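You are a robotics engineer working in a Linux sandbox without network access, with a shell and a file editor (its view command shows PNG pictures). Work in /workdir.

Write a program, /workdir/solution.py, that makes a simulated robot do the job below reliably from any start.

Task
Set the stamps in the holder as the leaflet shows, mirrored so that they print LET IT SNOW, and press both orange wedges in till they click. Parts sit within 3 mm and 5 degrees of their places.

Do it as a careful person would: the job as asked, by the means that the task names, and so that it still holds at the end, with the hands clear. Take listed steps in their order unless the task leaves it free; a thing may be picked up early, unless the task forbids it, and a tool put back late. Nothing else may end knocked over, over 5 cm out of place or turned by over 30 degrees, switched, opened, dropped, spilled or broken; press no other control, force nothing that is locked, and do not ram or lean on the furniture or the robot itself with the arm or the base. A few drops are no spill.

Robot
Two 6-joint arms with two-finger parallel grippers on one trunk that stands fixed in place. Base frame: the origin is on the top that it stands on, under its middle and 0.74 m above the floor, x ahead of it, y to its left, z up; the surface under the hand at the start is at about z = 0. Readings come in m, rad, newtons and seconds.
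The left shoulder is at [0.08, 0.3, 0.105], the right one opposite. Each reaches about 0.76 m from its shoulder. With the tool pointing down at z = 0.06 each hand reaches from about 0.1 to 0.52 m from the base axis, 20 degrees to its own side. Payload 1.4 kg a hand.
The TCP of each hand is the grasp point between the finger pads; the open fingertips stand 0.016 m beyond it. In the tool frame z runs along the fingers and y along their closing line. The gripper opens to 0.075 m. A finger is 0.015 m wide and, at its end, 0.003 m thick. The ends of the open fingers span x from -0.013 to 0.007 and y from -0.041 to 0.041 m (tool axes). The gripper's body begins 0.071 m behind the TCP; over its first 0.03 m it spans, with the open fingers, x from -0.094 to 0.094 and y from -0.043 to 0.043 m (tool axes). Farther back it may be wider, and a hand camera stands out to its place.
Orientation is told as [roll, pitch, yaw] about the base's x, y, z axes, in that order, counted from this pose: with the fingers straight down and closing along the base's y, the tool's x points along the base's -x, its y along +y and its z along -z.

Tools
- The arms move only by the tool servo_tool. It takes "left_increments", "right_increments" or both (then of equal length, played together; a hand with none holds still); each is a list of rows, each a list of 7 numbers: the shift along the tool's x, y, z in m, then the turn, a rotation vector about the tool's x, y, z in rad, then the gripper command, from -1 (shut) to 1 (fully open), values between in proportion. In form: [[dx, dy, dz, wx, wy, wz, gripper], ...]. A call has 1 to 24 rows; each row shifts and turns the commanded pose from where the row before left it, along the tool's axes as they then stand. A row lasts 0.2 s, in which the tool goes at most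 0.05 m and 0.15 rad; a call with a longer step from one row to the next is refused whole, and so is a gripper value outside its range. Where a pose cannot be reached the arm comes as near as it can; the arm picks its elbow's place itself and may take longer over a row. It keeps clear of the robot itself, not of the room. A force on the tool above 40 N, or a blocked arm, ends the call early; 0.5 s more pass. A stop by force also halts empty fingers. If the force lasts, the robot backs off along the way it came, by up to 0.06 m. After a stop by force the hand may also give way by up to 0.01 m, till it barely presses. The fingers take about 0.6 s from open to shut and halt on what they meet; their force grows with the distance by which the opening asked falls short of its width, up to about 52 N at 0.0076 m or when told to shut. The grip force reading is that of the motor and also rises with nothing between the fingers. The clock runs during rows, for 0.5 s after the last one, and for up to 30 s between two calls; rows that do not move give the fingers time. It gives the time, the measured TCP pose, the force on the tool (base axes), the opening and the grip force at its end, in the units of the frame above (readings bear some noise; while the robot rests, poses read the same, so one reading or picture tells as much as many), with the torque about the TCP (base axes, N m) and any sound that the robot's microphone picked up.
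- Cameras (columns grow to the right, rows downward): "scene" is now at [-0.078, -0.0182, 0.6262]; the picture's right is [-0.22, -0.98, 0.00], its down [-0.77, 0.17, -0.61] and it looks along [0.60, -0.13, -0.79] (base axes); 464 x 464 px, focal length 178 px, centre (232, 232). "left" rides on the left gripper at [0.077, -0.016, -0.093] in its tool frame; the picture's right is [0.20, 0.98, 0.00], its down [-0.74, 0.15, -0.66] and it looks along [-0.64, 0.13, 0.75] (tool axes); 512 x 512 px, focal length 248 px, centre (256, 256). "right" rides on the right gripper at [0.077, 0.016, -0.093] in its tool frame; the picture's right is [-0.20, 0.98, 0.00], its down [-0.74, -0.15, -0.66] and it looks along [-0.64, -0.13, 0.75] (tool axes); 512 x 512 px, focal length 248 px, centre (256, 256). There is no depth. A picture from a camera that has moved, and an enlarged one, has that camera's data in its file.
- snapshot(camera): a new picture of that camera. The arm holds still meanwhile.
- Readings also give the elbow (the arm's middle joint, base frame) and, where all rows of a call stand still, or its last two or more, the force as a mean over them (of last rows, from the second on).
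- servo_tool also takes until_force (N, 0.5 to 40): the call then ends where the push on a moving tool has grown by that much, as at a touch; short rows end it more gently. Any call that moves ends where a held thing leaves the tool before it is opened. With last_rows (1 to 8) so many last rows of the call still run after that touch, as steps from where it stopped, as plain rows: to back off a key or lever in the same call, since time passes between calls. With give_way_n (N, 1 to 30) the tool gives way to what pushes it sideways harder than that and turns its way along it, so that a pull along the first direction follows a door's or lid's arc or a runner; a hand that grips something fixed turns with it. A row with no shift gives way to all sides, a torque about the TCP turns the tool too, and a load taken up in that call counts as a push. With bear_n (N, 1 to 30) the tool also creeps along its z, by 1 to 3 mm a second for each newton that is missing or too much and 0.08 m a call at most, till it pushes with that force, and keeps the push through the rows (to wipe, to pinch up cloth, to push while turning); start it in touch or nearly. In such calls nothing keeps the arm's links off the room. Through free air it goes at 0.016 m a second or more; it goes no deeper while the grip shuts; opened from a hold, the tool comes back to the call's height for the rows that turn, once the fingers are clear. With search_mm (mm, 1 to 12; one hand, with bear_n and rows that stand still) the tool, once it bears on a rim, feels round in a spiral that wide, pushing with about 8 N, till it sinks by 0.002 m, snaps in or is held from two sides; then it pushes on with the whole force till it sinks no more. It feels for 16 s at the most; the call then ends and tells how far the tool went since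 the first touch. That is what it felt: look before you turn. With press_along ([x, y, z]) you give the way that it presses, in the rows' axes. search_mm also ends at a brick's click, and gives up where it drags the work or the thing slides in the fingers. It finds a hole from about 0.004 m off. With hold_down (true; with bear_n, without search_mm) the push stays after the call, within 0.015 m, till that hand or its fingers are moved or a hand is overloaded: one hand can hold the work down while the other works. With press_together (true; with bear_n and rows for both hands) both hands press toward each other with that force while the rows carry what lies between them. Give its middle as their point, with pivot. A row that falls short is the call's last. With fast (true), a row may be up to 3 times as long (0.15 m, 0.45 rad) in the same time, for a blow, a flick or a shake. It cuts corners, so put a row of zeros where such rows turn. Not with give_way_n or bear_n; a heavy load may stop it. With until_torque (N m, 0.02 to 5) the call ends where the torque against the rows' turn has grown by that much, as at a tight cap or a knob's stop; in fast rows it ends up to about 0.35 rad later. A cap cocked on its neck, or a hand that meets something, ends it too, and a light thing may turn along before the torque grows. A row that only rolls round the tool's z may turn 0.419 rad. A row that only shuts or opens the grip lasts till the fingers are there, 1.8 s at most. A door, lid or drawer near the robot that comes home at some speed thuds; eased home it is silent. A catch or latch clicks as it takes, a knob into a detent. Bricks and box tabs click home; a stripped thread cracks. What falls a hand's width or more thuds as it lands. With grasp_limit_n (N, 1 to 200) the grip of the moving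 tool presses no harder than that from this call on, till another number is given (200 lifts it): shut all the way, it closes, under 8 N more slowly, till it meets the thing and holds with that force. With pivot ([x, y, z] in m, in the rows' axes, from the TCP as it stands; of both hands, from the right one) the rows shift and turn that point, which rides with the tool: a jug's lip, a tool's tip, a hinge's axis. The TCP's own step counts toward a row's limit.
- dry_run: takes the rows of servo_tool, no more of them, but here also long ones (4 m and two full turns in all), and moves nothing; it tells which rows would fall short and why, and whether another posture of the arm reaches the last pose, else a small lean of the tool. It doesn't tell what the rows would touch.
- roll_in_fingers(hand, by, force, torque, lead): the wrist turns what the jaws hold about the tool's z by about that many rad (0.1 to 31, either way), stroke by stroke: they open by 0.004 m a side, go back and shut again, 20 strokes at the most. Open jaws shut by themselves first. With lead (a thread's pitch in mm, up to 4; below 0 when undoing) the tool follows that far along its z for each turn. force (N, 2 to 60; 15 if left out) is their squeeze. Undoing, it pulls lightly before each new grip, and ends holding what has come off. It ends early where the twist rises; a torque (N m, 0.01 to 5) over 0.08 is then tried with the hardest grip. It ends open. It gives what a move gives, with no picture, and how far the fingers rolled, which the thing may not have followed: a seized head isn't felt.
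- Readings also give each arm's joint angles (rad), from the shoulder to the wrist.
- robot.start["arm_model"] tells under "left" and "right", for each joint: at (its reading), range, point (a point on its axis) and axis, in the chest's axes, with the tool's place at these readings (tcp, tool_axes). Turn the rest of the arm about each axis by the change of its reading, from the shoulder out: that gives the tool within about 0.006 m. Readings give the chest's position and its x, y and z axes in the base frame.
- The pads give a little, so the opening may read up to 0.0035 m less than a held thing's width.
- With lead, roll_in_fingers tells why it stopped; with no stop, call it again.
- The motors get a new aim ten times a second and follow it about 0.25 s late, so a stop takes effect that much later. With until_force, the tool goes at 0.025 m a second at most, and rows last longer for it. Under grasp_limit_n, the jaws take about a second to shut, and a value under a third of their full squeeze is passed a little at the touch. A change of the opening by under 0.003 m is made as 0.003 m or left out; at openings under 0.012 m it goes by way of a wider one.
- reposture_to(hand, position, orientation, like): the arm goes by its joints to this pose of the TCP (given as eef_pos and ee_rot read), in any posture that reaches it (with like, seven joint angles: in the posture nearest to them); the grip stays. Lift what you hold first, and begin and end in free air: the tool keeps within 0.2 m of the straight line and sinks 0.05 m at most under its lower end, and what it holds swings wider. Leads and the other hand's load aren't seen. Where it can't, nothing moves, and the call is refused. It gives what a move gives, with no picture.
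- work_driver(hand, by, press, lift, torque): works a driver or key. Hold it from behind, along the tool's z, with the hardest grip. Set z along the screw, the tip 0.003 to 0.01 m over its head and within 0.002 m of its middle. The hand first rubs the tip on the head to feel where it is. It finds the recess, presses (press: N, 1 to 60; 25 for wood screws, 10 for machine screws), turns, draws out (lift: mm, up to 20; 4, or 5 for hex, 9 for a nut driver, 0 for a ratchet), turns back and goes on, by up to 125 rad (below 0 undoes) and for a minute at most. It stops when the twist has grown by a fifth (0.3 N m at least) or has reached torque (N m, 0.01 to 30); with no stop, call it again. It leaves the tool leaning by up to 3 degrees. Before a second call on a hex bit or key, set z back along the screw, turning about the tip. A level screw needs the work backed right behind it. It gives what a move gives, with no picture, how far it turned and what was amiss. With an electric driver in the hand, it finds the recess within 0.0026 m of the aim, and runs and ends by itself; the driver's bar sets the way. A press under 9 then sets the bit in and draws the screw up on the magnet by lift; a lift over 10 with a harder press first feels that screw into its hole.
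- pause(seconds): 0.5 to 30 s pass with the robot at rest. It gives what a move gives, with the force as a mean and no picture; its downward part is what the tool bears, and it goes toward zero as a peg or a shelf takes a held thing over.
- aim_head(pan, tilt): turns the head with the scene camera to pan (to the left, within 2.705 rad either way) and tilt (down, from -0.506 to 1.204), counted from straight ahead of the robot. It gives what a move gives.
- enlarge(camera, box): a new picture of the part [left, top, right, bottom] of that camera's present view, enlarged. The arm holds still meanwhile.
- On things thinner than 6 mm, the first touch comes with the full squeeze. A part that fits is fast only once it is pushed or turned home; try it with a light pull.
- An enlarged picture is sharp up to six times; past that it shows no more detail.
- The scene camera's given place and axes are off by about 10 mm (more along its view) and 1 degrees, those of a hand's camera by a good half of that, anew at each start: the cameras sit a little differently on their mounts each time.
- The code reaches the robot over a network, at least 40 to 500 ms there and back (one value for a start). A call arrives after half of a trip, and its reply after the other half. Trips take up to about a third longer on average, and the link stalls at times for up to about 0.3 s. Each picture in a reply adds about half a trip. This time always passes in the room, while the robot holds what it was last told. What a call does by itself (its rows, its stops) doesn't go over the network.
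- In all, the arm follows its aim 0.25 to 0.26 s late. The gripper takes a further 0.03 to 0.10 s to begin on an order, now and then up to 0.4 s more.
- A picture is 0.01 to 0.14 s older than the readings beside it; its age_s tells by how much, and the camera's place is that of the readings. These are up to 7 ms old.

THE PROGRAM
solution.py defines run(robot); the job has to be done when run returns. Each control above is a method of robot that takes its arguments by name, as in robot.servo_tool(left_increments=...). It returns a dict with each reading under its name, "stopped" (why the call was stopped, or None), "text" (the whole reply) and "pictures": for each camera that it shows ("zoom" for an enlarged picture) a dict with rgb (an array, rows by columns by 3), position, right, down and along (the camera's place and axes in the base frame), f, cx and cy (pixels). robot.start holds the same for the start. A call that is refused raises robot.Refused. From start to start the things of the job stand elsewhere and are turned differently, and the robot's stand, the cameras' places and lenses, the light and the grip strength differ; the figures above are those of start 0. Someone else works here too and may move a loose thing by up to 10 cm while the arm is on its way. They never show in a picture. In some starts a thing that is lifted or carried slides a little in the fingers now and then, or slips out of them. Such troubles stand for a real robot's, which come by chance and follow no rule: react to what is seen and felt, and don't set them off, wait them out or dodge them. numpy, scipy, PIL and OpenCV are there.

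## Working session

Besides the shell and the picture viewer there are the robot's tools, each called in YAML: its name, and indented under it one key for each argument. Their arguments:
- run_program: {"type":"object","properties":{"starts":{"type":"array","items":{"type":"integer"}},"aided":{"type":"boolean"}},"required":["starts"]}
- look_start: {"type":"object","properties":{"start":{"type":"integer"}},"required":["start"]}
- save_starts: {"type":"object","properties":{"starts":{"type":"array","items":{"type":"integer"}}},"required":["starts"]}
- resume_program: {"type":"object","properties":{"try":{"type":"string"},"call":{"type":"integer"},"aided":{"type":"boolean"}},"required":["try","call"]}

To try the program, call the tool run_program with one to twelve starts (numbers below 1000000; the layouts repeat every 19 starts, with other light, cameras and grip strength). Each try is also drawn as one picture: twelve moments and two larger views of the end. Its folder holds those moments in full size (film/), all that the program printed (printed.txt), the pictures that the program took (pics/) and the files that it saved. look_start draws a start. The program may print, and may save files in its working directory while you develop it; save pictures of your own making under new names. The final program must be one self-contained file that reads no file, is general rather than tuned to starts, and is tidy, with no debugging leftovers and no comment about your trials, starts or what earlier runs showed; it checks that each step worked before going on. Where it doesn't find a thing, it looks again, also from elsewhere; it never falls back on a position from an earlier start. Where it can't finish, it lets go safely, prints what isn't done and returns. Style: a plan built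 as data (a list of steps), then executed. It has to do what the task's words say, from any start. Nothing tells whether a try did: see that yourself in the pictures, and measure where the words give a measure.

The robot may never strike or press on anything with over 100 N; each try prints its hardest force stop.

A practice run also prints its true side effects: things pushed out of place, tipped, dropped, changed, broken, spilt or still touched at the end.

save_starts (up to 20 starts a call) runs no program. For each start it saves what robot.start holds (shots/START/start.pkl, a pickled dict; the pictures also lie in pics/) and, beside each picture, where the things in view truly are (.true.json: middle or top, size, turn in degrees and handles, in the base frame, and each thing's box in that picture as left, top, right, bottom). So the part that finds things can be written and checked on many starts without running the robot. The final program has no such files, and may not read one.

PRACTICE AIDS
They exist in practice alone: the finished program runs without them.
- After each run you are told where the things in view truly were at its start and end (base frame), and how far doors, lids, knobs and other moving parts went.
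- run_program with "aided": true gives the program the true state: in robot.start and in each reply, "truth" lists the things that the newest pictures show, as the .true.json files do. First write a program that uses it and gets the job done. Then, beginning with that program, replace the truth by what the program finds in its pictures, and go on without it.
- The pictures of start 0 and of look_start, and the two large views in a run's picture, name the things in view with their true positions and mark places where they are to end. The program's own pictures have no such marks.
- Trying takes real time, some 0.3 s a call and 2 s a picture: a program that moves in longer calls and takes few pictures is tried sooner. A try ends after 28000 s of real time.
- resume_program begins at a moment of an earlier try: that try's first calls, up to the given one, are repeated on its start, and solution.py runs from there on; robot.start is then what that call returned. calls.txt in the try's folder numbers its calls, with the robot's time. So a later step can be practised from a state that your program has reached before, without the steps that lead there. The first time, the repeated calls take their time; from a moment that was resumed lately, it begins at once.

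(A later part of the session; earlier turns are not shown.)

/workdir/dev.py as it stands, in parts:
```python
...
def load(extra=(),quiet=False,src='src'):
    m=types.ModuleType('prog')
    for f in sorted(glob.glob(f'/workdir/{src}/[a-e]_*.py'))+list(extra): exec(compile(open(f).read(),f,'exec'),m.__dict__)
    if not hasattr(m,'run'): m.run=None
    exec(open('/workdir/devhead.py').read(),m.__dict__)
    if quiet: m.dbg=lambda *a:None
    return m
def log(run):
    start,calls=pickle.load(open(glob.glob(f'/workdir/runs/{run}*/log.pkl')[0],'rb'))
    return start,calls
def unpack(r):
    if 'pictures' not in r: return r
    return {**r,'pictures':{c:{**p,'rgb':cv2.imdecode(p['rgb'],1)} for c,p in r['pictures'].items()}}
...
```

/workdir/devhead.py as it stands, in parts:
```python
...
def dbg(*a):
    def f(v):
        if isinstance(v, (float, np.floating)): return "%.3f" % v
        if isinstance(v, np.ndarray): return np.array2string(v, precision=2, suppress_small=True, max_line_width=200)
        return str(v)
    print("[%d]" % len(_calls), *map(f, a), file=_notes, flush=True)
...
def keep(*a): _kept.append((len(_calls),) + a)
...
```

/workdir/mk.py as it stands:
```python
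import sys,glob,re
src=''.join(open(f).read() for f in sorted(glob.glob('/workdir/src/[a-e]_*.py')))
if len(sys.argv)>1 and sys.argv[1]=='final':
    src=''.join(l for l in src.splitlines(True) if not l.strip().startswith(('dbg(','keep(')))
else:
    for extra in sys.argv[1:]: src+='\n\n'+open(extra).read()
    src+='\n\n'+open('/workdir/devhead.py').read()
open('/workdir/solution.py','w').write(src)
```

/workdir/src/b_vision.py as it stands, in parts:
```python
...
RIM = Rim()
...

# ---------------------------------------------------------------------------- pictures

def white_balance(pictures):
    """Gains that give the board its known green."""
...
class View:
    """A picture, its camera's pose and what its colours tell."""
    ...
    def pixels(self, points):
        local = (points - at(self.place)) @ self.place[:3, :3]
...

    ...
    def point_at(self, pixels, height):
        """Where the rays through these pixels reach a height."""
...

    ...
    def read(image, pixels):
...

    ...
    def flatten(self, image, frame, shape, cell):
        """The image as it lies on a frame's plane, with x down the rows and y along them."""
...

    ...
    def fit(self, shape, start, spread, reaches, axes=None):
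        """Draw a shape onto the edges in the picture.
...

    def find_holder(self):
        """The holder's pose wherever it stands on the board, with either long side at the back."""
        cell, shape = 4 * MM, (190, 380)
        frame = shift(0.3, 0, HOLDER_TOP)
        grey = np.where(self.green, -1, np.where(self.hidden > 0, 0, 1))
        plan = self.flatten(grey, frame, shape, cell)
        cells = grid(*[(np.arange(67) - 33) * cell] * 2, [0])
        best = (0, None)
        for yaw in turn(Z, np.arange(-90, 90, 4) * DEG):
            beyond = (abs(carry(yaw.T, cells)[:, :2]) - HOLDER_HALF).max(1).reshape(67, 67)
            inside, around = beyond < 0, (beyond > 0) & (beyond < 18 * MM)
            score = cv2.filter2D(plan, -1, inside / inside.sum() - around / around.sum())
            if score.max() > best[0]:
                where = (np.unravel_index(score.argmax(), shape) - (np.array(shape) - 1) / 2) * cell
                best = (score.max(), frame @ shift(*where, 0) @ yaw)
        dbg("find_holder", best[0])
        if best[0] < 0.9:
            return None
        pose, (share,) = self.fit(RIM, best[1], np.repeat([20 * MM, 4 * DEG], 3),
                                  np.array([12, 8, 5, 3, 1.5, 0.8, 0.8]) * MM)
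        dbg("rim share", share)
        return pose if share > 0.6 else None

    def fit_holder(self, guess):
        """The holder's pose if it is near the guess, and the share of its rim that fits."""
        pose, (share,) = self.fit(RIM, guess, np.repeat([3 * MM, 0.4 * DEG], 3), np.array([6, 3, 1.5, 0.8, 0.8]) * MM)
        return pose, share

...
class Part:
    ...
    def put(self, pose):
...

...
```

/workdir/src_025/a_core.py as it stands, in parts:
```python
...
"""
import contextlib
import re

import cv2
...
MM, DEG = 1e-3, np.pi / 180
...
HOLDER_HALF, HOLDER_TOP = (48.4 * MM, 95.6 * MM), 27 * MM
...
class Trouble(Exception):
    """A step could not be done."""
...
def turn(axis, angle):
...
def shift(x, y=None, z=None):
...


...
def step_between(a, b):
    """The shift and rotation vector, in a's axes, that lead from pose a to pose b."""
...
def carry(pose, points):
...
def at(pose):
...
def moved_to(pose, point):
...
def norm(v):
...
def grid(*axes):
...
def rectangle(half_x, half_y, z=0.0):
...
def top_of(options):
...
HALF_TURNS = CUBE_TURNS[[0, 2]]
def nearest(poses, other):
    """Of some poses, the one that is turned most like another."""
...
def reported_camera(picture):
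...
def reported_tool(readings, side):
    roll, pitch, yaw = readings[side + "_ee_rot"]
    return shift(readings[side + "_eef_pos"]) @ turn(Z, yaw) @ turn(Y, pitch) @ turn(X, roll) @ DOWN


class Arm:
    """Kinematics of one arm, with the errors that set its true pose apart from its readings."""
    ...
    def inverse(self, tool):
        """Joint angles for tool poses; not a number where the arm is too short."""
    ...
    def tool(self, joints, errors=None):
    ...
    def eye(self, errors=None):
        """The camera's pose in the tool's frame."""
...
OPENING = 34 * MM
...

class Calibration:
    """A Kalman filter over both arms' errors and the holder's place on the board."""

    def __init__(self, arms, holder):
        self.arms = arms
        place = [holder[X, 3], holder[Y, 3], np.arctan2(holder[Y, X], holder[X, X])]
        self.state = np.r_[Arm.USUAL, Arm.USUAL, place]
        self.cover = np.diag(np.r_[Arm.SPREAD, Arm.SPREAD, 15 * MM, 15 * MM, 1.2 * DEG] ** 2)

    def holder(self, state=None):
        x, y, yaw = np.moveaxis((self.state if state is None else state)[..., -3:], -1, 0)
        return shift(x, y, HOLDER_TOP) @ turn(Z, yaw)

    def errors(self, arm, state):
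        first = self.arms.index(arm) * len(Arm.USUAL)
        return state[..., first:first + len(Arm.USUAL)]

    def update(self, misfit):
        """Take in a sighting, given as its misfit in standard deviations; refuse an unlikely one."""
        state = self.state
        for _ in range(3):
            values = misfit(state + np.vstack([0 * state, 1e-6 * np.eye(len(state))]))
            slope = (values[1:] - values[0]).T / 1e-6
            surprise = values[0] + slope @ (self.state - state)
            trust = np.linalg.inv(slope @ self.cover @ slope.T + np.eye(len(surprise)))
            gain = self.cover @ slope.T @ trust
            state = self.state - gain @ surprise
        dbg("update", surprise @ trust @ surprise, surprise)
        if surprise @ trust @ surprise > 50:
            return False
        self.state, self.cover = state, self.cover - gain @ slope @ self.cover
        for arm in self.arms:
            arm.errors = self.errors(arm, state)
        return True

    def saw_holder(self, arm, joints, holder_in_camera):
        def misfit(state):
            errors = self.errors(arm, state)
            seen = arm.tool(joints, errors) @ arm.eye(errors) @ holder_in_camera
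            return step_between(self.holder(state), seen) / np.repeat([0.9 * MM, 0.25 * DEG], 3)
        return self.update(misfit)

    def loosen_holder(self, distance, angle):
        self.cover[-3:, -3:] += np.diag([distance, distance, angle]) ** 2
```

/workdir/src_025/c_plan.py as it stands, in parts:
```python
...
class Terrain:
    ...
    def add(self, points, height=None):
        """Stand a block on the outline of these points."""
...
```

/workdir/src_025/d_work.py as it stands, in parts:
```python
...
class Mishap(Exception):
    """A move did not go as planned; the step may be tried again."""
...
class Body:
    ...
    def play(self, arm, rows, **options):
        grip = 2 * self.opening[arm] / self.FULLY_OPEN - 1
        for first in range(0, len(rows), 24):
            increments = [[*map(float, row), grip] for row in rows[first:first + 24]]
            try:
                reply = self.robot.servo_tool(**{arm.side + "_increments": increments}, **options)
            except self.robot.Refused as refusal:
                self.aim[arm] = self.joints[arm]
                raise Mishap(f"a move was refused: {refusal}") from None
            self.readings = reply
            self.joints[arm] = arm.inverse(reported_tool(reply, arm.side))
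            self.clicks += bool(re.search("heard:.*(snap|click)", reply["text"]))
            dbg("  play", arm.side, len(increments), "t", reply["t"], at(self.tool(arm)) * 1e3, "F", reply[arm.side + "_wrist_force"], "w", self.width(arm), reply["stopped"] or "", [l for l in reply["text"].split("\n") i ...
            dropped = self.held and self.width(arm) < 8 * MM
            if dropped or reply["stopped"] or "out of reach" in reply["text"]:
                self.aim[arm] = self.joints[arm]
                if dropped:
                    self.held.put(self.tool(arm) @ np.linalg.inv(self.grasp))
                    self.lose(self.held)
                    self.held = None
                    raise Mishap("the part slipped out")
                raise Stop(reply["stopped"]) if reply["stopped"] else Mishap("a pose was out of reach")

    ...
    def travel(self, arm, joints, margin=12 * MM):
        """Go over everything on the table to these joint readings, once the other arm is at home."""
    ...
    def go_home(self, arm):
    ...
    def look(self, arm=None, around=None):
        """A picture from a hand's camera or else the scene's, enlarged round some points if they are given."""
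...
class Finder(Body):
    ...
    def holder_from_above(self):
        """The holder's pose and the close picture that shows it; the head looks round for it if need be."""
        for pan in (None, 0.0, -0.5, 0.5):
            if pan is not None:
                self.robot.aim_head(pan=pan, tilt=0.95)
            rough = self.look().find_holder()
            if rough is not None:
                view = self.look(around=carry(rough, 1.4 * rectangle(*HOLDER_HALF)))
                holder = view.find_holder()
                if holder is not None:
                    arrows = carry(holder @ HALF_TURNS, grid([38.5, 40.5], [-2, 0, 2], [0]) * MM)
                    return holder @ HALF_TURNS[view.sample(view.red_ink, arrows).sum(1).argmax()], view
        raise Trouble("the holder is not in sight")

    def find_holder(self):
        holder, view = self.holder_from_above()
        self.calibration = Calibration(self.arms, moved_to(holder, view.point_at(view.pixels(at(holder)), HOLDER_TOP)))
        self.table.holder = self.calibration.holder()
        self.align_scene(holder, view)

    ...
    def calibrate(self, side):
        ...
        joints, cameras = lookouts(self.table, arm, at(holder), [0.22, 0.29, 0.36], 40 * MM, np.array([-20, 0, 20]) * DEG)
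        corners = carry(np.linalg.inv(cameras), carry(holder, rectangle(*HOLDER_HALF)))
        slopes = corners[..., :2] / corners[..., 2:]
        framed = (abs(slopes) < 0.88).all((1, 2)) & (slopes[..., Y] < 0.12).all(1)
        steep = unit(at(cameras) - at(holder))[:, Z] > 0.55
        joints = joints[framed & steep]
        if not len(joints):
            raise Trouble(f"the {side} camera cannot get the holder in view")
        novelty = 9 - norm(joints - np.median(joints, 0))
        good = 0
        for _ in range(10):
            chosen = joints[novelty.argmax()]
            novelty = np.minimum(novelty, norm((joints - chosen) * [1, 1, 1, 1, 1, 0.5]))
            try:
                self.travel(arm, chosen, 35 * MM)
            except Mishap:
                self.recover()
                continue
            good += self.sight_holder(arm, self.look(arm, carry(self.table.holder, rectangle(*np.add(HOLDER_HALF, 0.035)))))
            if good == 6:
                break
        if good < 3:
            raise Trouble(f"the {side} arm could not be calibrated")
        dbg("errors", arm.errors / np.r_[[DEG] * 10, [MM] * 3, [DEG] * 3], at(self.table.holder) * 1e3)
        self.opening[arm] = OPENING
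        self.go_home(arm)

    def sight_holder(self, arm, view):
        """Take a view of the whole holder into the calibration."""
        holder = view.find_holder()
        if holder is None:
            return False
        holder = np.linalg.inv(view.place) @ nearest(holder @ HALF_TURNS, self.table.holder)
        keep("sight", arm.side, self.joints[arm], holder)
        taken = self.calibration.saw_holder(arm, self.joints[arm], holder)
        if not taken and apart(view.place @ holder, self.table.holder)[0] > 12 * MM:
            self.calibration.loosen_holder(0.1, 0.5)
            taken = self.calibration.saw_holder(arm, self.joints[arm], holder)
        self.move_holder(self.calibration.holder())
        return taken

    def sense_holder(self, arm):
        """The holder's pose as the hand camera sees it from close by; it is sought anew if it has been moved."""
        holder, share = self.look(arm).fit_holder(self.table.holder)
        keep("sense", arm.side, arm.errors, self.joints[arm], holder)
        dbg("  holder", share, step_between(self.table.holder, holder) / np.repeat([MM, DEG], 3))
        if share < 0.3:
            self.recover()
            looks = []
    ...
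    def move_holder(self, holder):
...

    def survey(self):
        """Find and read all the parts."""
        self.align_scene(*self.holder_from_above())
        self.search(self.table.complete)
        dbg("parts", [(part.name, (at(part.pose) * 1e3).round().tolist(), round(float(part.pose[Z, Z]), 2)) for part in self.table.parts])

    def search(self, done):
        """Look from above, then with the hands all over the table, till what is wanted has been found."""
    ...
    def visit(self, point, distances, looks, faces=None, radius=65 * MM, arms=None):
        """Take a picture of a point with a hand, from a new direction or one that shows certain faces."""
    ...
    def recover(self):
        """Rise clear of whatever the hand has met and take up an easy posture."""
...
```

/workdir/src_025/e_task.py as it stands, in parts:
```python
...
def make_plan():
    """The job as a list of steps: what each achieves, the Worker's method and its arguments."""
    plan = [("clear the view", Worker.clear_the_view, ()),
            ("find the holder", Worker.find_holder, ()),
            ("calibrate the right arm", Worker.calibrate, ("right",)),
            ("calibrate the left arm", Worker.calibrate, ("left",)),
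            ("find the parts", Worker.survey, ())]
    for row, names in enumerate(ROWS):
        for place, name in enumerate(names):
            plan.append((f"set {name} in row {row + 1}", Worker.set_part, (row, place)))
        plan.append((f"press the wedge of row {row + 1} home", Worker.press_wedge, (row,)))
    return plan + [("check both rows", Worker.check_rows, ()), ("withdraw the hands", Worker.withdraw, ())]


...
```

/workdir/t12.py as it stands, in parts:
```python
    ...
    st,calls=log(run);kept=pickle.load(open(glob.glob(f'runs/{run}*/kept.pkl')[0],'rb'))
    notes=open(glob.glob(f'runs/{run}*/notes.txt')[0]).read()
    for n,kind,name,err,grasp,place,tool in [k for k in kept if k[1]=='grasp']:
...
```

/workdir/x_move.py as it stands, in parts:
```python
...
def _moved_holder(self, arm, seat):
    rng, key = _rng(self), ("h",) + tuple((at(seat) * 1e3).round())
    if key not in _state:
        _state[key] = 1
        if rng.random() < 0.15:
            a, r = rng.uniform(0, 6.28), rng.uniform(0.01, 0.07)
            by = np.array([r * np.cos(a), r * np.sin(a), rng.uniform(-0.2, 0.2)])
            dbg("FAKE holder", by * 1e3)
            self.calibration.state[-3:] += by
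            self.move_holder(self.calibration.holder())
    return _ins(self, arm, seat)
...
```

View /workdir/pics/fit.png

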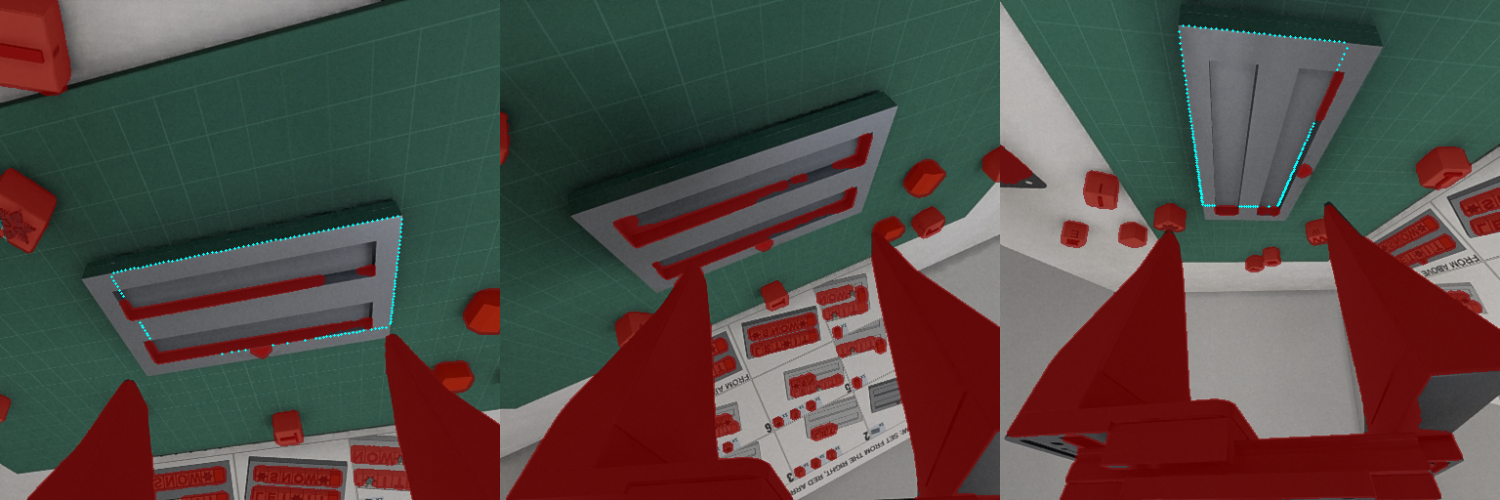

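```bash
cd /workdir; python3 - <<'E'
p='src/b_vision.py';s=open(p).read()
a=s.index("    def find_holder(self):");b=s.index("    def fit_holder(self, guess):")
s=s[:a]+'''    def grey_block(self, height):
        """Where, at this height, the holder's outline sets grey apart from green best, and how well."""
        cell, shape, frame = 4 * MM, (190, 380), shift(0.3, 0, height)
        plan = self.flatten(np.where(self.green, -1, np.where(self.hidden > 0, 0, 1)), frame, shape, cell)
        cells = grid(*[(np.arange(67) - 33) * cell] * 2, [0])
        options = []
        for yaw in turn(Z, np.arange(-90, 90, 4) * DEG):
            beyond = (abs(carry(yaw.T, cells)[:, :2]) - HOLDER_HALF).max(1).reshape(67, 67)
            inside, around = beyond < 0, (beyond > 0) & (beyond < 18 * MM)
            score = cv2.filter2D(plan, -1, inside / inside.sum() - around / around.sum())
            where = (np.unravel_index(score.argmax(), shape) - (np.array(shape) - 1) / 2) * cell
            options.append((score.max(), frame @ shift(*where, 0) @ yaw))
        return top_of(options)

    def find_holder(self, least):
        """The holder's pose, with either long side at the back, if at least this share of its rim fits."""
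        best = (least, None)
        for nearer in (0, 25 * MM, -25 * MM):
            score, rough = self.grey_block(HOLDER_TOP + nearer)
            if score > 0.9:
                pose, (share,) = self.fit(RIM, rough, np.repeat([20 * MM, 4 * DEG], 3),
                                          np.array([12, 8, 5, 3, 1.5, 0.8, 0.8]) * MM)
                dbg("find_holder", nearer, score, "rim share", share)
                best = top_of([best, (share, pose)])
            if best[0] > 0.93:
                break
        return best[1]

'''+s[b:]
open(p,'w').write(s)

p='src/a_core.py';s=open(p).read()
a=s.index("class Calibration:")
s=s[:a]+'''class Calibration:
    """A Kalman filter over both arms' errors and the holder's place on the board."""

    def __init__(self, arms, holder):
        self.arms = arms
        place = [holder[X, 3], holder[Y, 3], np.arctan2(holder[Y, X], holder[X, X])]
        self.state = np.r_[Arm.USUAL, Arm.USUAL, place]
        self.cover = np.diag(np.r_[Arm.SPREAD, Arm.SPREAD, 15 * MM, 15 * MM, 1.2 * DEG] ** 2)

    def holder(self, state):
        x, y, yaw = np.moveaxis(state[..., -3:], -1, 0)
        return shift(x, y, HOLDER_TOP) @ turn(Z, yaw)

    def errors(self, arm, state):
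        first = self.arms.index(arm) * len(Arm.USUAL)
        return state[..., first:first + len(Arm.USUAL)]

    def update(self, arm, joints, holder_in_camera):
        """Take in one sighting of the holder; refuse an unlikely one."""
        state = self.state
        for _ in range(3):
            trials = state + np.vstack([0 * state, 1e-6 * np.eye(len(state))])
            errors = self.errors(arm, trials)
            seen = arm.tool(joints, errors) @ arm.eye(errors) @ holder_in_camera
            misfits = step_between(self.holder(trials), seen) / np.repeat([0.9 * MM, 0.25 * DEG], 3)
            slope = (misfits[1:] - misfits[0]).T / 1e-6
            surprise = misfits[0] + slope @ (self.state - state)
            trust = np.linalg.inv(slope @ self.cover @ slope.T + np.eye(len(surprise)))
            gain = self.cover @ slope.T @ trust
            state = self.state - gain @ surprise
        dbg("update", surprise @ trust @ surprise, surprise)
        if surprise @ trust @ surprise > 50:
            return False
        self.state, self.cover = state, self.cover - gain @ slope @ self.cover
        return True

    def after(self, arm, sightings):
        """The calibration that follows from the newest sighting and all that agree with it, and their number.

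        If the newest one is unlikely, the holder is taken to have been moved.
        """
        result = copy.copy(self)
        agreeing = result.update(arm, *sightings[-1])
        if not agreeing:
            result.cover = result.cover + np.diag(np.r_[0 * self.state[:-3], 0.1, 0.1, 0.5] ** 2)
            agreeing = result.update(arm, *sightings[-1])
        if not agreeing:
            return self, 0
        return result, 1 + sum(result.update(arm, *sighting) for sighting in sightings[-2::-1])

'''
s=s.replace("import contextlib\nimport re","import contextlib\nimport copy\nimport re")
open(p,'w').write(s)

p='src/d_work.py';s=open(p).read()
s=s.replace("rough = self.look().find_holder()","rough = self.look().find_holder(0.6)").replace("""                holder = view.find_holder()
                if holder is not None:
                    arrows""","""                holder = view.find_holder(0.6)
                if holder is not None:
                    arrows""")
s=s.replace("""        self.calibration = Calibration(self.arms, moved_to(holder, view.point_at(view.pixels(at(holder)), HOLDER_TOP)))
        self.table.holder = self.calibration.holder()
""","""        self.adopt(Calibration(self.arms, moved_to(holder, view.point_at(view.pixels(at(holder)), HOLDER_TOP))))
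""")
a=s.index("        novelty = 9 - norm(");b=s.index("    def survey(self):")
s=s[:a]+'''        novelty = 9 - norm(joints - np.median(joints, 0))
        prior, sightings, most = self.calibration, [], 0
        for _ in range(14):
            chosen = joints[novelty.argmax()]
            novelty = np.minimum(novelty, norm((joints - chosen) * [1, 1, 1, 1, 1, 0.5]))
            try:
                self.travel(arm, chosen, 35 * MM)
            except Mishap:
                self.recover()
                continue
            view = self.look(arm, carry(self.table.holder, rectangle(*np.add(HOLDER_HALF, 45 * MM))))
            sighting = self.sight_holder(arm, view)
            if sighting:
                sightings.append(sighting)
                calibration, agreeing = prior.after(arm, sightings)
                if agreeing > most:
                    most = agreeing
                    self.adopt(calibration)
            if most >= 6:
                break
        if most < 4:
            raise Trouble(f"the {side} arm could not be calibrated")
        dbg("errors", most, len(sightings), arm.errors / np.r_[[DEG] * 10, [MM] * 3, [DEG] * 3], at(self.table.holder) * 1e3)
        self.opening[arm] = OPENING
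        self.go_home(arm)

    def sight_holder(self, arm, view):
        """The arm's joint readings and the holder's pose in its camera's frame, if the view shows it whole."""
        holder = view.find_holder(0.9)
        if holder is None:
            return None
        return self.joints[arm], np.linalg.inv(view.place) @ nearest(holder @ HALF_TURNS, self.table.holder)

    def adopt(self, calibration):
        """Take the arms' errors and the place of the holder, with all that is set in it, from a calibration."""
        self.calibration, self.table.holder = calibration, calibration.holder(calibration.state)
        for arm in self.arms:
            arm.errors = calibration.errors(arm, calibration.state)
        for part in sum(self.table.rows, []):
            part.put(self.table.holder @ part.seat)

    def sense_holder(self, arm):
        """The holder's pose as the hand camera sees it from close by; it is sought anew if it has been moved."""
        holder, share = self.look(arm).fit_holder(self.table.holder)
        keep("sense", arm.side, arm.errors, self.joints[arm], holder)
        dbg("  holder", share, step_between(self.table.holder, holder) / np.repeat([MM, DEG], 3))
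        if share < 0.3:
            self.recover()
            looks = []
            for _ in range(4):
                view = self.visit(at(self.table.holder), [0.29, 0.36], looks, radius=None, arms=[arm])
                sighting = view and self.sight_holder(arm, view)
                if sighting:
                    self.adopt(self.calibration.after(arm, [sighting])[0])
                    break
            raise Mishap("the holder is not where it was")
        return holder

'''+s[b:]
open(p,'w').write(s)
s=open('x_move.py').read().replace("""            self.calibration.state[-3:] += by
            self.move_holder(self.calibration.holder())""","""            self.calibration.state[-3:] += by
            self.adopt(self.calibration)""");open('x_move.py','w').write(s)
E
cat > t36.py <<'E'
# run the new calibration on the pictures of old runs
from dev import *
m=load(quiet=True);globals().update({k:v for k,v in m.__dict__.items() if k[0]!='_' and k not in('log',)})
import re
for run in sys.argv[1:]:
    st,calls=log(run);txt=open(glob.glob(f'runs/{run}*/notes.txt')[0]).read()
    e0,e1,e2=[int(re.search(r'\[(\d+)\] ===== '+k,txt)[1]) for k in('calibrate the right','calibrate the left','find the parts')]
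    arms=[Arm(h,st) for h in('right','left')];p=unpack(calls[e0-2][2])['pictures']['zoom']
    v=View(p,reported_camera(p),white_balance([unpack(calls[e0-3][2])['pictures']['scene']]));H=v.find_holder(.6);H=nearest(H@HALF_TURNS,np.eye(4))
    cal=Calibration(arms,moved_to(H,v.point_at(v.pixels(at(H)),HOLDER_TOP)));out=[]
    for arm,(a,b) in zip(arms,((e0,e1),(e1,e2))):
        prior,S,most,g,n=cal,[],0,None,0
        for name,k,r in calls[a:b]:
            if name=='servo_tool' and arm.side+'_eef_pos' in r: q=arm.inverse(reported_tool(r,arm.side))
            if name!='enlarge': continue
            p=unpack(r)['pictures']['zoom'];g=white_balance([p]) if g is None else g;n+=1
            v=View(p,arm.tool(q)@arm.eye(),g);h=v.find_holder(.9)
            if h is None: continue
            S.append((q,np.linalg.inv(v.place)@nearest(h@HALF_TURNS,np.eye(4))));c,k=prior.after(arm,S)
            if k>most:
                most,cal=k,c
                for x in arms: x.errors=cal.errors(x,cal.state)
        out.append(f'{arm.side} {most}/{len(S)}/{n} cam {(arm.errors[10:13]*1e3).round()}')
    print(run,*out,(at(cal.holder(cal.state))*1e3).round(),re.findall(r'errors .*\] (\[.*\])',txt)[-1],flush=True)
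E
(python3 t36.py 025_start158 025_start157 025_start160 025_start161 024_start152 024_start153 024_start154 024_start155 > o1.txt 2>&1 & python3 t36.py 021_start106 021_start109 021_start110 021_start111 021_start118 021_start121 023_start133 023_start134 >o2.txt 2>&1; wait); cat o1.txt o2.txt
```

```text
025_start158 right 10/10/10 cam [ 1.  1. 13.] left 6/6/6 cam [ 2. -5. -6.] [ 290. -321.   27.] [ 288.26 -359.58   27.  ]
025_start157 right 6/6/6 cam [-2. -3.  1.] left 6/6/6 cam [  4.   2. -11.] [ 304. -126.   27.] [ 304.48 -125.56   27.  ]
025_start160 right 6/6/6 cam [ 3. -3. -2.] left 6/6/6 cam [  1.  -2. -10.] [ 264. -166.   27.] [ 264.29 -166.57   27.  ]
025_start161 right 6/6/6 cam [-2. -6. -4.] left 6/6/6 cam [5. 1. 1.] [ 312. -119.   27.] [ 312.08 -119.27   27.  ]
024_start152 right 6/6/6 cam [-0. -1.  7.] left 6/6/6 cam [3. 6. 0.] [ 313. -122.   27.] [ 313.29 -122.3    27.  ]
024_start153 right 6/6/6 cam [  1.   1. -10.] left 6/6/6 cam [-2.  7.  7.] [ 306. -169.   27.] [ 305.62 -168.91   27.  ]
024_start154 right 6/6/6 cam [-1.  5.  4.] left 6/6/6 cam [-2.  1. -6.] [ 311. -115.   27.] [ 311.21 -115.36   27.  ]
024_start155 right 6/6/6 cam [ 2.  1. -1.] left 6/6/6 cam [-7. -2.  7.] [306. -70.  27.] [306.14 -69.65  27.  ]
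021_start106 right 6/6/6 cam [1. 5. 2.] left 6/6/6 cam [3. 4. 5.] [250.  33.  27.] [249.6   32.79  27.  ]
021_start109 right 6/6/6 cam [-10.  -3.   4.] left 6/6/6 cam [ 0. -1.  1.] [ 254. -169.   27.] [ 254.32 -168.75   27.  ]
021_start110 right 6/6/6 cam [-1. -3.  2.] left 6/6/6 cam [-1. -1. -4.] [ 296. -131.   27.] [ 295.89 -130.73   27.  ]
021_start111 right 6/6/6 cam [ 4. -2. -9.] left 5/5/6 cam [-0. -2. -1.] [ 310. -122.   27.] [ 310.25 -120.36   27.  ]
021_start118 right 6/6/6 cam [ 6. -1.  2.] left 6/6/6 cam [ -1.  -0. -10.] [ 311. -320.   27.] [ 311.17 -320.71   27.  ]
021_start121 right 6/6/6 cam [-1. -5. -3.] left 6/6/6 cam [-1. -4. -6.] [ 315. -221.   27.] [ 315.41 -221.07   27.  ]
023_start133 right 6/6/6 cam [-3. -3.  4.] left 6/6/6 cam [-7.  5.  7.] [ 313. -122.   27.] [ 313.23 -121.5    27.  ]
023_start134 right 6/6/6 cam [-4.  2. -9.] left 6/6/6 cam [-2. -1.  2.] [ 305. -169.   27.] [ 304.98 -169.57   27.  ]
```

```bash
cd /workdir; python3 mk.py; rm -rf src_026; cp -r src src_026; python3 -c "import ast;ast.parse(open('solution.py').read())"; grep -n "move_holder\|saw_holder\|loosen" solution.py
```

```text
(no output)
```

run_program:
  starts: [177,162,163,164,165,169,170,156]

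```text
start 177: the program ran to its end; ended at 806 s after 497 calls; force stops 0; side effects: none; picture: runs/026_start177/film.png
truly, at the start (base frame, m): letter l stamp middle [0.447, -0.098, 0.021], turned 9.0 degrees; letter e stamp middle [0.07, -0.496, 0.013], turned 148.0 degrees; letter t stamp middle [0.344, -0.625, 0.021], turned 67.0 degrees; snowflake peg stamp middle [0.193, -0.002, 0.021], turned 100.0 degrees; letter i stamp middle [0.156, -0.382, 0.013], turned -19.0 degrees; letter t stamp middle [0.472, -0.316, 0.021], turned 2.0 degrees; snowflake peg stamp middle [0.215, -0.427, 0.021], turned -55.0 degrees; letter s stamp middle [0.375, -0.039, 0.021], turned 120.0 degrees; letter n stamp middle [0.369, -0.576, 0.021], turned -65.0 degrees; letter o stamp middle [0.262, -0.091, 0.021], turned -160.0 degrees; letter w stamp middle [0.413, -0.461, 0.021], turned -145.0 degrees; snowflake peg stamp middle [0.148, -0.498, 0.012], turned 113.0 degrees; locking wedge middle [0.354, -0.151, 0.017], turned -107.0 degrees; locking wedge middle [0.432, -0.162, 0.017], turned -7.0 degrees; snowflake t-shirt middle [0.283, 0.179, 0.032], its own corners (two of the hem, then the upper outer ends) [[0.204, 0.175, 0.001], [0.276, 0.183, 0.001], [0.332, 0.081, 0.001], [0.228, 0.256, 0.001]], the middle of its top edge [0.367, 0.156, 0.005], 20% lying open; stamp holder middle [0.305, -0.32, 0.018], turned -90.0 degrees
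truly, at the end (base frame, m): letter l stamp middle [0.328, -0.39, 0.03], turned -90.0 degrees; letter e stamp middle [0.328, -0.366, 0.03], turned -90.0 degrees; letter t stamp middle [0.328, -0.27, 0.03], turned -90.0 degrees; snowflake peg stamp middle [0.282, -0.39, 0.03], turned 90.0 degrees; letter i stamp middle [0.328, -0.294, 0.03], turned -90.0 degrees; letter t stamp middle [0.327, -0.342, 0.03], turned -90.0 degrees; snowflake peg stamp middle [0.328, -0.318, 0.03], turned 90.0 degrees; letter s stamp middle [0.282, -0.366, 0.03], turned -90.0 degrees; letter n stamp middle [0.282, -0.342, 0.03], turned 90.0 degrees; letter o stamp middle [0.282, -0.318, 0.03], turned -90.0 degrees; letter w stamp middle [0.282, -0.294, 0.03], turned -90.0 degrees; snowflake peg stamp middle [0.282, -0.27, 0.03], turned -90.0 degrees; locking wedge middle [0.328, -0.248, 0.029], turned -89.0 degrees; locking wedge middle [0.282, -0.248, 0.029], turned 90.0 degrees
Done: both rows are set and both wedges have clicked.

start 162: the program ran to its end; ended at 994 s after 520 calls; force stops 0; side effects: none; picture: runs/026_start162/film.png
truly, at the start (base frame, m): letter l stamp middle [0.305, 0.133, 0.021], turned 26.0 degrees; letter e stamp middle [0.151, -0.222, 0.013], turned -85.0 degrees; letter t stamp middle [0.362, -0.406, 0.021], turned -96.0 degrees; snowflake peg stamp middle [0.298, 0.247, 0.021], turned -125.0 degrees; letter i stamp middle [0.159, -0.164, 0.017], turned 47.0 degrees; letter t stamp middle [0.443, 0.069, 0.021], turned 126.0 degrees; snowflake peg stamp middle [0.249, 0.17, 0.021], turned -6.0 degrees; letter s stamp middle [0.419, 0.184, 0.021], turned 161.0 degrees; letter n stamp middle [0.306, -0.323, 0.021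], turned 117.0 degrees; letter o stamp middle [0.143, 0.11, 0.013], turned -159.0 degrees; letter w stamp middle [0.428, -0.25, 0.021], turned -13.0 degrees; snowflake peg stamp middle [0.248, -0.276, 0.021], turned -64.0 degrees; locking wedge middle [0.411, 0.001, 0.017], turned 40.0 degrees; locking wedge middle [0.363, -0.281, 0.017], turned 104.0 degrees; snowflake t-shirt middle [0.283, 0.429, 0.032], its own corners (two of the hem, then the upper outer ends) [[0.204, 0.425, 0.001], [0.276, 0.433, 0.001], [0.332, 0.331, 0.001], [0.228, 0.506, 0.001]], the middle of its top edge [0.367, 0.406, 0.005], 20% lying open; green project board middle [0.345, -0.07, 0.004], turned -90.0 degrees
truly, at the end (base frame, m): letter l stamp middle [0.328, -0.14, 0.03], turned -90.0 degrees; letter e stamp middle [0.328, -0.116, 0.03], turned -90.0 degrees; letter t stamp middle [0.328, -0.02, 0.03], turned -90.0 degrees; snowflake peg stamp middle [0.282, -0.02, 0.03], turned 90.0 degrees; letter i stamp middle [0.328, -0.044, 0.03], turned 90.0 degrees; letter t stamp middle [0.328, -0.092, 0.03], turned -90.0 degrees; snowflake peg stamp middle [0.282, -0.14, 0.03], turned -90.0 degrees; letter s stamp middle [0.282, -0.116, 0.03], turned -90.0 degrees; letter n stamp middle [0.282, -0.092, 0.03], turned -90.0 degrees; letter o stamp middle [0.282, -0.068, 0.03], turned -90.0 degrees; letter w stamp middle [0.282, -0.044, 0.03], turned -90.0 degrees; snowflake peg stamp middle [0.328, -0.068, 0.03], turned -90.0 degrees; locking wedge middle [0.328, 0.002, 0.029], turned -90.0 degrees; locking wedge middle [0.282, 0.002, 0.029], turned -90.0 degrees
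Done: both rows are set and both wedges have clicked.

start 163: the program ran to its end; ended at 1455 s after 701 calls; force stops 0; side effects: none; picture: runs/026_start163/film.png
truly, at the start (base frame, m): letter l stamp middle [0.375, 0.269, 0.021], turned -97.0 degrees; letter e stamp middle [0.11, -0.043, 0.017], turned -76.0 degrees; letter t stamp middle [0.322, -0.278, 0.021], turned 62.0 degrees; snowflake peg stamp middle [0.195, 0.344, 0.021], turned 9.0 degrees; letter i stamp middle [0.022, -0.151, 0.013], turned -1.0 degrees; letter t stamp middle [0.438, 0.16, 0.021], turned 127.0 degrees; snowflake peg stamp middle [0.241, 0.291, 0.021], turned -45.0 degrees; letter s stamp middle [0.319, 0.251, 0.021], turned 178.0 degrees; letter n stamp middle [0.398, -0.192, 0.021], turned -178.0 degrees; letter o stamp middle [0.178, -0.1, 0.021], turned 7.0 degrees; letter w stamp middle [0.429, -0.092, 0.021], turned -167.0 degrees; snowflake peg stamp middle [0.144, -0.309, 0.021], turned 62.0 degrees; locking wedge middle [0.435, 0.046, 0.017], turned 12.0 degrees; locking wedge middle [0.349, 0.022, 0.017], turned -147.0 degrees; snowflake t-shirt middle [0.233, 0.529, 0.032], its own corners (two of the hem, then the upper outer ends) [[0.154, 0.525, 0.001], [0.226, 0.533, 0.001], [0.282, 0.431, 0.001], [0.178, 0.606, 0.001]], the middle of its top edge [0.317, 0.506, 0.005], 20% lying open; greeting leaflet middle [0.577, 0.044, 0.133], turned -92.0 degrees
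truly, at the end (base frame, m): letter l stamp middle [0.278, -0.04, 0.03], turned -90.0 degrees; letter e stamp middle [0.278, -0.016, 0.03], turned -90.0 degrees; letter t stamp middle [0.278, 0.08, 0.03], turned -90.0 degrees; snowflake peg stamp middle [0.195, 0.344, 0.021], turned 9.0 degrees; letter i stamp middle [0.278, 0.056, 0.03], turned -90.0 degrees; letter t stamp middle [0.278, 0.008, 0.03], turned -90.0 degrees; snowflake peg stamp middle [0.278, 0.032, 0.03], turned 90.0 degrees; letter s stamp middle [0.319, 0.251, 0.021], turned 178.0 degrees; letter n stamp middle [0.398, -0.192, 0.021], turned -178.0 degrees; letter o stamp middle [0.178, -0.1, 0.021], turned 7.0 degrees; letter w stamp middle [0.429, -0.092, 0.021], turned -167.0 degrees; snowflake peg stamp middle [0.144, -0.309, 0.021], turned 62.0 degrees; locking wedge middle [0.435, 0.046, 0.017], turned 12.0 degrees; locking wedge middle [0.148, 0.066, 0.02], turned 89.0 degrees; snowflake t-shirt middle [0.233, 0.529, 0.032], its own corners (two of the hem, then the upper outer ends) [[0.154, 0.525, 0.001], [0.226, 0.533, 0.001], [0.282, 0.431, 0.001], [0.178, 0.606, 0.001]], the middle of its top edge [0.317, 0.506, 0.005], 20% lying open
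Stopped: wedge could not be set. Not done: set wedge in row 1; press the wedge of row 1 home; set * in row 2; set S in row 2; set N in row 2; set O in row 2; set W in row 2; set * in row 2; set wedge in row 2; press the wedge of row 2 home; check both rows; withdraw the hands

start 164: the program ran to its end; ended at 994 s after 553 calls; force stops 0; side effects: none; picture: runs/026_start164/film.png
truly, at the start (base frame, m): letter l stamp middle [0.321, 0.198, 0.021], turned -158.0 degrees; letter e stamp middle [0.203, -0.287, 0.021], turned -174.0 degrees; letter t stamp middle [0.32, -0.427, 0.021], turned -32.0 degrees; snowflake peg stamp middle [0.275, 0.135, 0.021], turned -140.0 degrees; letter t stamp middle [0.442, -0.111, 0.021], turned 32.0 degrees; snowflake peg stamp middle [0.268, 0.036, 0.021], turned 61.0 degrees; letter s stamp middle [0.37, 0.2, 0.021], turned -155.0 degrees; letter n stamp middle [0.386, -0.353, 0.021], turned -55.0 degrees; letter o stamp middle [0.144, 0.081, 0.012], turned -59.0 degrees; letter w stamp middle [0.387, -0.025, 0.021], turned 121.0 degrees; snowflake peg stamp middle [0.188, -0.19, 0.021], turned -20.0 degrees; locking wedge middle [0.465, -0.224, 0.017], turned 133.0 degrees; locking wedge middle [0.334, -0.28, 0.017], turned -96.0 degrees; snowflake t-shirt middle [0.283, 0.379, 0.032], its own corners (two of the hem, then the upper outer ends) [[0.204, 0.375, 0.001], [0.276, 0.383, 0.001], [0.332, 0.281, 0.001], [0.228, 0.456, 0.001]], the middle of its top edge [0.367, 0.356, 0.005], 20% lying open; green project board middle [0.345, -0.12, 0.004], turned -90.0 degrees; stamp holder middle [0.305, -0.12, 0.018], turned -90.0 degrees
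truly, at the end (base frame, m): letter l stamp middle [0.328, -0.19, 0.03], turned -90.0 degrees; letter e stamp middle [0.328, -0.166, 0.03], turned -90.0 degrees; letter t stamp middle [0.328, -0.069, 0.03], turned -90.0 degrees; snowflake peg stamp middle [0.282, -0.07, 0.03], turned -90.0 degrees; letter i stamp middle [0.328, -0.094, 0.03], turned 90.0 degrees; letter t stamp middle [0.328, -0.142, 0.03], turned -90.0 degrees; snowflake peg stamp middle [0.282, -0.19, 0.03], turned 90.0 degrees; letter s stamp middle [0.282, -0.166, 0.03], turned -90.0 degrees; letter n stamp middle [0.282, -0.142, 0.03], turned 90.0 degrees; letter o stamp middle [0.282, -0.118, 0.03], turned 90.0 degrees; letter w stamp middle [0.282, -0.094, 0.03], turned -90.0 degrees; snowflake peg stamp middle [0.328, -0.118, 0.03], turned -90.0 degrees; locking wedge middle [0.282, -0.047, 0.029], turned -91.0 degrees; locking wedge middle [0.328, -0.047, 0.029], turned 90.0 degrees; snowflake t-shirt middle [0.283, 0.379, 0.032], its own corners (two of the hem, then the upper outer ends) [[0.204, 0.375, 0.001], [0.276, 0.383, 0.001], [0.332, 0.281, 0.001], [0.228, 0.456, 0.001]], the middle of its top edge [0.367, 0.356, 0.005], 20% lying open
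Done: both rows are set and both wedges have clicked.

start 165: the program ran to its end; ended at 832 s after 495 calls; force stops 0; side effects: none; picture: runs/026_start165/film.png
truly, at the start (base frame, m): letter l stamp middle [0.318, -0.05, 0.021], turned -147.0 degrees; letter t stamp middle [0.383, -0.523, 0.021], turned -155.0 degrees; snowflake peg stamp middle [0.252, -0.083, 0.021], turned 54.0 degrees; letter i stamp middle [0.181, -0.288, 0.021], turned 163.0 degrees; letter t stamp middle [0.482, -0.166, 0.021], turned 43.0 degrees; snowflake peg stamp middle [0.158, 0.067, 0.017], turned -55.0 degrees; letter s stamp middle [0.415, 0.008, 0.021], turned -88.0 degrees; letter o stamp middle [0.192, -0.346, 0.021], turned 125.0 degrees; letter w stamp middle [0.393, -0.373, 0.021], turned 3.0 degrees; snowflake peg stamp middle [0.273, -0.36, 0.021], turned 149.0 degrees; locking wedge middle [0.421, -0.293, 0.017], turned -13.0 degrees; locking wedge middle [0.458, -0.215, 0.017], turned -14.0 degrees; snowflake t-shirt middle [0.283, 0.28, 0.032], its own corners (two of the hem, then the upper outer ends) [[0.204, 0.275, 0.001], [0.276, 0.283, 0.001], [0.332, 0.181, 0.001], [0.228, 0.356, 0.001]], the middle of its top edge [0.367, 0.256, 0.005], 20% lying open; green project board middle [0.345, -0.22, 0.004], turned -90.0 degrees; stamp holder middle [0.305, -0.22, 0.018], turned -90.0 degrees; greeting leaflet middle [0.627, -0.219, 0.133], turned -90.0 degrees
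truly, at the end (base frame, m): letter l stamp middle [0.328, -0.29, 0.03], turned -90.0 degrees; letter e stamp middle [0.328, -0.266, 0.03], turned -90.0 degrees; letter t stamp middle [0.328, -0.17, 0.03], turned -90.0 degrees; snowflake peg stamp middle [0.282, -0.29, 0.03], turned 90.0 degrees; letter i stamp middle [0.328, -0.194, 0.03], turned -90.0 degrees; letter t stamp middle [0.328, -0.242, 0.03], turned -90.0 degrees; snowflake peg stamp middle [0.282, -0.17, 0.03], turned -90.0 degrees; letter s stamp middle [0.282, -0.266, 0.03], turned -90.0 degrees; letter n stamp middle [0.282, -0.242, 0.03], turned -90.0 degrees; letter o stamp middle [0.282, -0.218, 0.03], turned -90.0 degrees; letter w stamp middle [0.282, -0.194, 0.03], turned -90.0 degrees; snowflake peg stamp middle [0.328, -0.218, 0.03], turned -90.0 degrees; locking wedge middle [0.328, -0.147, 0.029], turned -91.0 degrees; locking wedge middle [0.282, -0.147, 0.029], turned 90.0 degrees
Done: both rows are set and both wedges have clicked.

start 169: the program ran to its end; ended at 939 s after 573 calls; force stops 0; side effects: none; picture: runs/026_start169/film.png
truly, at the start (base frame, m): letter l stamp middle [0.351, 0.197, 0.021], turned -22.0 degrees; letter t stamp middle [0.336, -0.455, 0.021], turned 10.0 degrees; snowflake peg stamp middle [0.225, 0.146, 0.021], turned -178.0 degrees; letter t stamp middle [0.378, 0.013, 0.021], turned -178.0 degrees; snowflake peg stamp middle [0.149, 0.154, 0.012], turned -101.0 degrees; letter s stamp middle [0.43, 0.159, 0.021], turned -99.0 degrees; letter n stamp middle [0.394, -0.402, 0.021], turned 45.0 degrees; letter o stamp middle [0.179, -0.207, 0.021], turned -81.0 degrees; letter w stamp middle [0.433, -0.038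, 0.021], turned 178.0 degrees; snowflake peg stamp middle [0.186, -0.288, 0.021], turned -136.0 degrees; locking wedge middle [0.406, -0.212, 0.017], turned -3.0 degrees; locking wedge middle [0.382, 0.094, 0.017], turned 91.0 degrees; snowflake t-shirt middle [0.283, 0.379, 0.032], its own corners (two of the hem, then the upper outer ends) [[0.204, 0.375, 0.001], [0.276, 0.383, 0.001], [0.332, 0.281, 0.001], [0.228, 0.456, 0.001]], the middle of its top edge [0.367, 0.356, 0.005], 20% lying open; green project board middle [0.345, -0.12, 0.004], turned -90.0 degrees; stamp holder middle [0.305, -0.12, 0.018], turned -90.0 degrees; greeting leaflet middle [0.628, -0.053, 0.133], turned -90.0 degrees
truly, at the end (base frame, m): letter l stamp middle [0.328, -0.19, 0.03], turned -90.0 degrees; letter e stamp middle [0.328, -0.166, 0.03], turned -90.0 degrees; letter t stamp middle [0.328, -0.07, 0.03], turned -90.0 degrees; snowflake peg stamp middle [0.282, -0.19, 0.03], turned 90.0 degrees; letter i stamp middle [0.328, -0.094, 0.03], turned 90.0 degrees; letter t stamp middle [0.328, -0.142, 0.03], turned -90.0 degrees; snowflake peg stamp middle [0.282, -0.07, 0.03], turned 90.0 degrees; letter s stamp middle [0.282, -0.166, 0.03], turned -90.0 degrees; letter n stamp middle [0.282, -0.142, 0.03], turned 89.0 degrees; letter o stamp middle [0.282, -0.118, 0.03], turned -90.0 degrees; letter w stamp middle [0.282, -0.094, 0.03], turned -90.0 degrees; snowflake peg stamp middle [0.328, -0.118, 0.03], turned -90.0 degrees; locking wedge middle [0.328, -0.048, 0.029], turned -90.0 degrees; locking wedge middle [0.282, -0.048, 0.029], turned -90.0 degrees
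Done: both rows are set and both wedges have clicked.

start 170: the program ran to its end; ended at 1067 s after 562 calls; force stops 0; side effects: none; picture: runs/026_start170/film.png
truly, at the start (base frame, m): letter l stamp middle [0.328, 0.082, 0.021], turned -90.0 degrees; letter e stamp middle [0.231, -0.208, 0.021], turned 114.0 degrees; letter t stamp middle [0.36, -0.343, 0.021], turned -15.0 degrees; snowflake peg stamp middle [0.146, 0.12, 0.012], turned -7.0 degrees; letter i stamp middle [0.182, -0.31, 0.021], turned -151.0 degrees; letter t stamp middle [0.405, 0.087, 0.021], turned 134.0 degrees; snowflake peg stamp middle [0.235, 0.163, 0.021], turned 73.0 degrees; letter s stamp middle [0.38, 0.172, 0.021], turned 9.0 degrees; letter n stamp middle [0.3, -0.216, 0.021], turned 111.0 degrees; letter o stamp middle [0.234, 0.234, 0.021], turned -67.0 degrees; letter w stamp middle [0.49, -0.164, 0.021], turned -64.0 degrees; snowflake peg stamp middle [0.214, -0.163, 0.021], turned -135.0 degrees; locking wedge middle [0.35, -0.287, 0.017], turned 83.0 degrees; locking wedge middle [0.414, -0.146, 0.017], turned -91.0 degrees; snowflake t-shirt middle [0.283, 0.429, 0.032], its own corners (two of the hem, then the upper outer ends) [[0.204, 0.425, 0.001], [0.276, 0.433, 0.001], [0.332, 0.331, 0.001], [0.228, 0.506, 0.001]], the middle of its top edge [0.367, 0.406, 0.005], 20% lying open; green project board middle [0.345, -0.07, 0.004], turned -90.0 degrees
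truly, at the end (base frame, m): letter l stamp middle [0.328, -0.14, 0.03], turned -90.0 degrees; letter e stamp middle [0.328, -0.116, 0.03], turned -90.0 degrees; letter t stamp middle [0.328, -0.02, 0.03], turned -90.0 degrees; snowflake peg stamp middle [0.282, -0.02, 0.03], turned -90.0 degrees; letter i stamp middle [0.328, -0.044, 0.03], turned -90.0 degrees; letter t stamp middle [0.328, -0.092, 0.03], turned -90.0 degrees; snowflake peg stamp middle [0.282, -0.14, 0.03], turned 90.0 degrees; letter s stamp middle [0.282, -0.116, 0.03], turned -90.0 degrees; letter n stamp middle [0.282, -0.092, 0.03], turned 90.0 degrees; letter o stamp middle [0.282, -0.068, 0.03], turned 90.0 degrees; letter w stamp middle [0.282, -0.044, 0.03], turned -90.0 degrees; snowflake peg stamp middle [0.328, -0.068, 0.03], turned -90.0 degrees; locking wedge middle [0.282, 0.003, 0.029], turned 89.0 degrees; locking wedge middle [0.328, 0.003, 0.029], turned -89.0 degrees; snowflake t-shirt middle [0.283, 0.429, 0.032], its own corners (two of the hem, then the upper outer ends) [[0.204, 0.425, 0.001], [0.276, 0.433, 0.001], [0.332, 0.331, 0.001], [0.228, 0.506, 0.001]], the middle of its top edge [0.367, 0.406, 0.005], 20% lying open
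Done: both rows are set and both wedges have clicked.

start 156: the program ran to its end; ended at 1226 s after 631 calls; force stops 0; side effects: none; picture: runs/026_start156/film.png
truly, at the start (base frame, m): letter l stamp middle [0.328, -0.168, 0.021], turned -90.0 degrees; letter e stamp middle [0.225, -0.543, 0.021], turned -36.0 degrees; letter t stamp middle [0.403, -0.637, 0.021], turned 98.0 degrees; snowflake peg stamp middle [0.212, -0.044, 0.021], turned -137.0 degrees; letter i stamp middle [0.07, -0.424, 0.013], turned -3.0 degrees; letter t stamp middle [0.449, -0.107, 0.021], turned 143.0 degrees; snowflake peg stamp middle [0.279, -0.007, 0.021], turned -85.0 degrees; letter s stamp middle [0.391, 0.046, 0.012], turned -107.0 degrees; letter n stamp middle [0.453, -0.562, 0.021], turned -70.0 degrees; letter o stamp middle [0.156, -0.142, 0.012], turned -121.0 degrees; letter w stamp middle [0.36, -0.489, 0.021], turned 114.0 degrees; snowflake peg stamp middle [0.14, -0.429, 0.013], turned 62.0 degrees; locking wedge middle [0.367, -0.111, 0.017], turned -89.0 degrees; locking wedge middle [0.476, -0.385, 0.017], turned -104.0 degrees; snowflake t-shirt middle [0.283, 0.179, 0.032], its own corners (two of the hem, then the upper outer ends) [[0.204, 0.175, 0.001], [0.276, 0.183, 0.001], [0.332, 0.081, 0.001], [0.228, 0.256, 0.001]], the middle of its top edge [0.367, 0.156, 0.005], 20% lying open; stamp holder middle [0.305, -0.32, 0.018], turned -90.0 degrees
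truly, at the end (base frame, m): letter l stamp middle [0.328, -0.39, 0.03], turned -90.0 degrees; letter e stamp middle [0.328, -0.366, 0.03], turned -90.0 degrees; letter t stamp middle [0.328, -0.27, 0.03], turned -90.0 degrees; snowflake peg stamp middle [0.282, -0.39, 0.03], turned -90.0 degrees; letter i stamp middle [0.328, -0.294, 0.03], turned 90.0 degrees; letter t stamp middle [0.328, -0.342, 0.03], turned -90.0 degrees; snowflake peg stamp middle [0.282, -0.27, 0.03], turned -90.0 degrees; letter s stamp middle [0.282, -0.366, 0.03], turned -90.0 degrees; letter n stamp middle [0.282, -0.342, 0.03], turned 90.0 degrees; letter o stamp middle [0.282, -0.318, 0.03], turned -90.0 degrees; letter w stamp middle [0.282, -0.294, 0.03], turned -90.0 degrees; snowflake peg stamp middle [0.328, -0.318, 0.03], turned -90.0 degrees; locking wedge middle [0.282, -0.248, 0.029], turned -91.0 degrees; locking wedge middle [0.328, -0.247, 0.029], turned 90.0 degrees
Done: both rows are set and both wedges have clicked.
```

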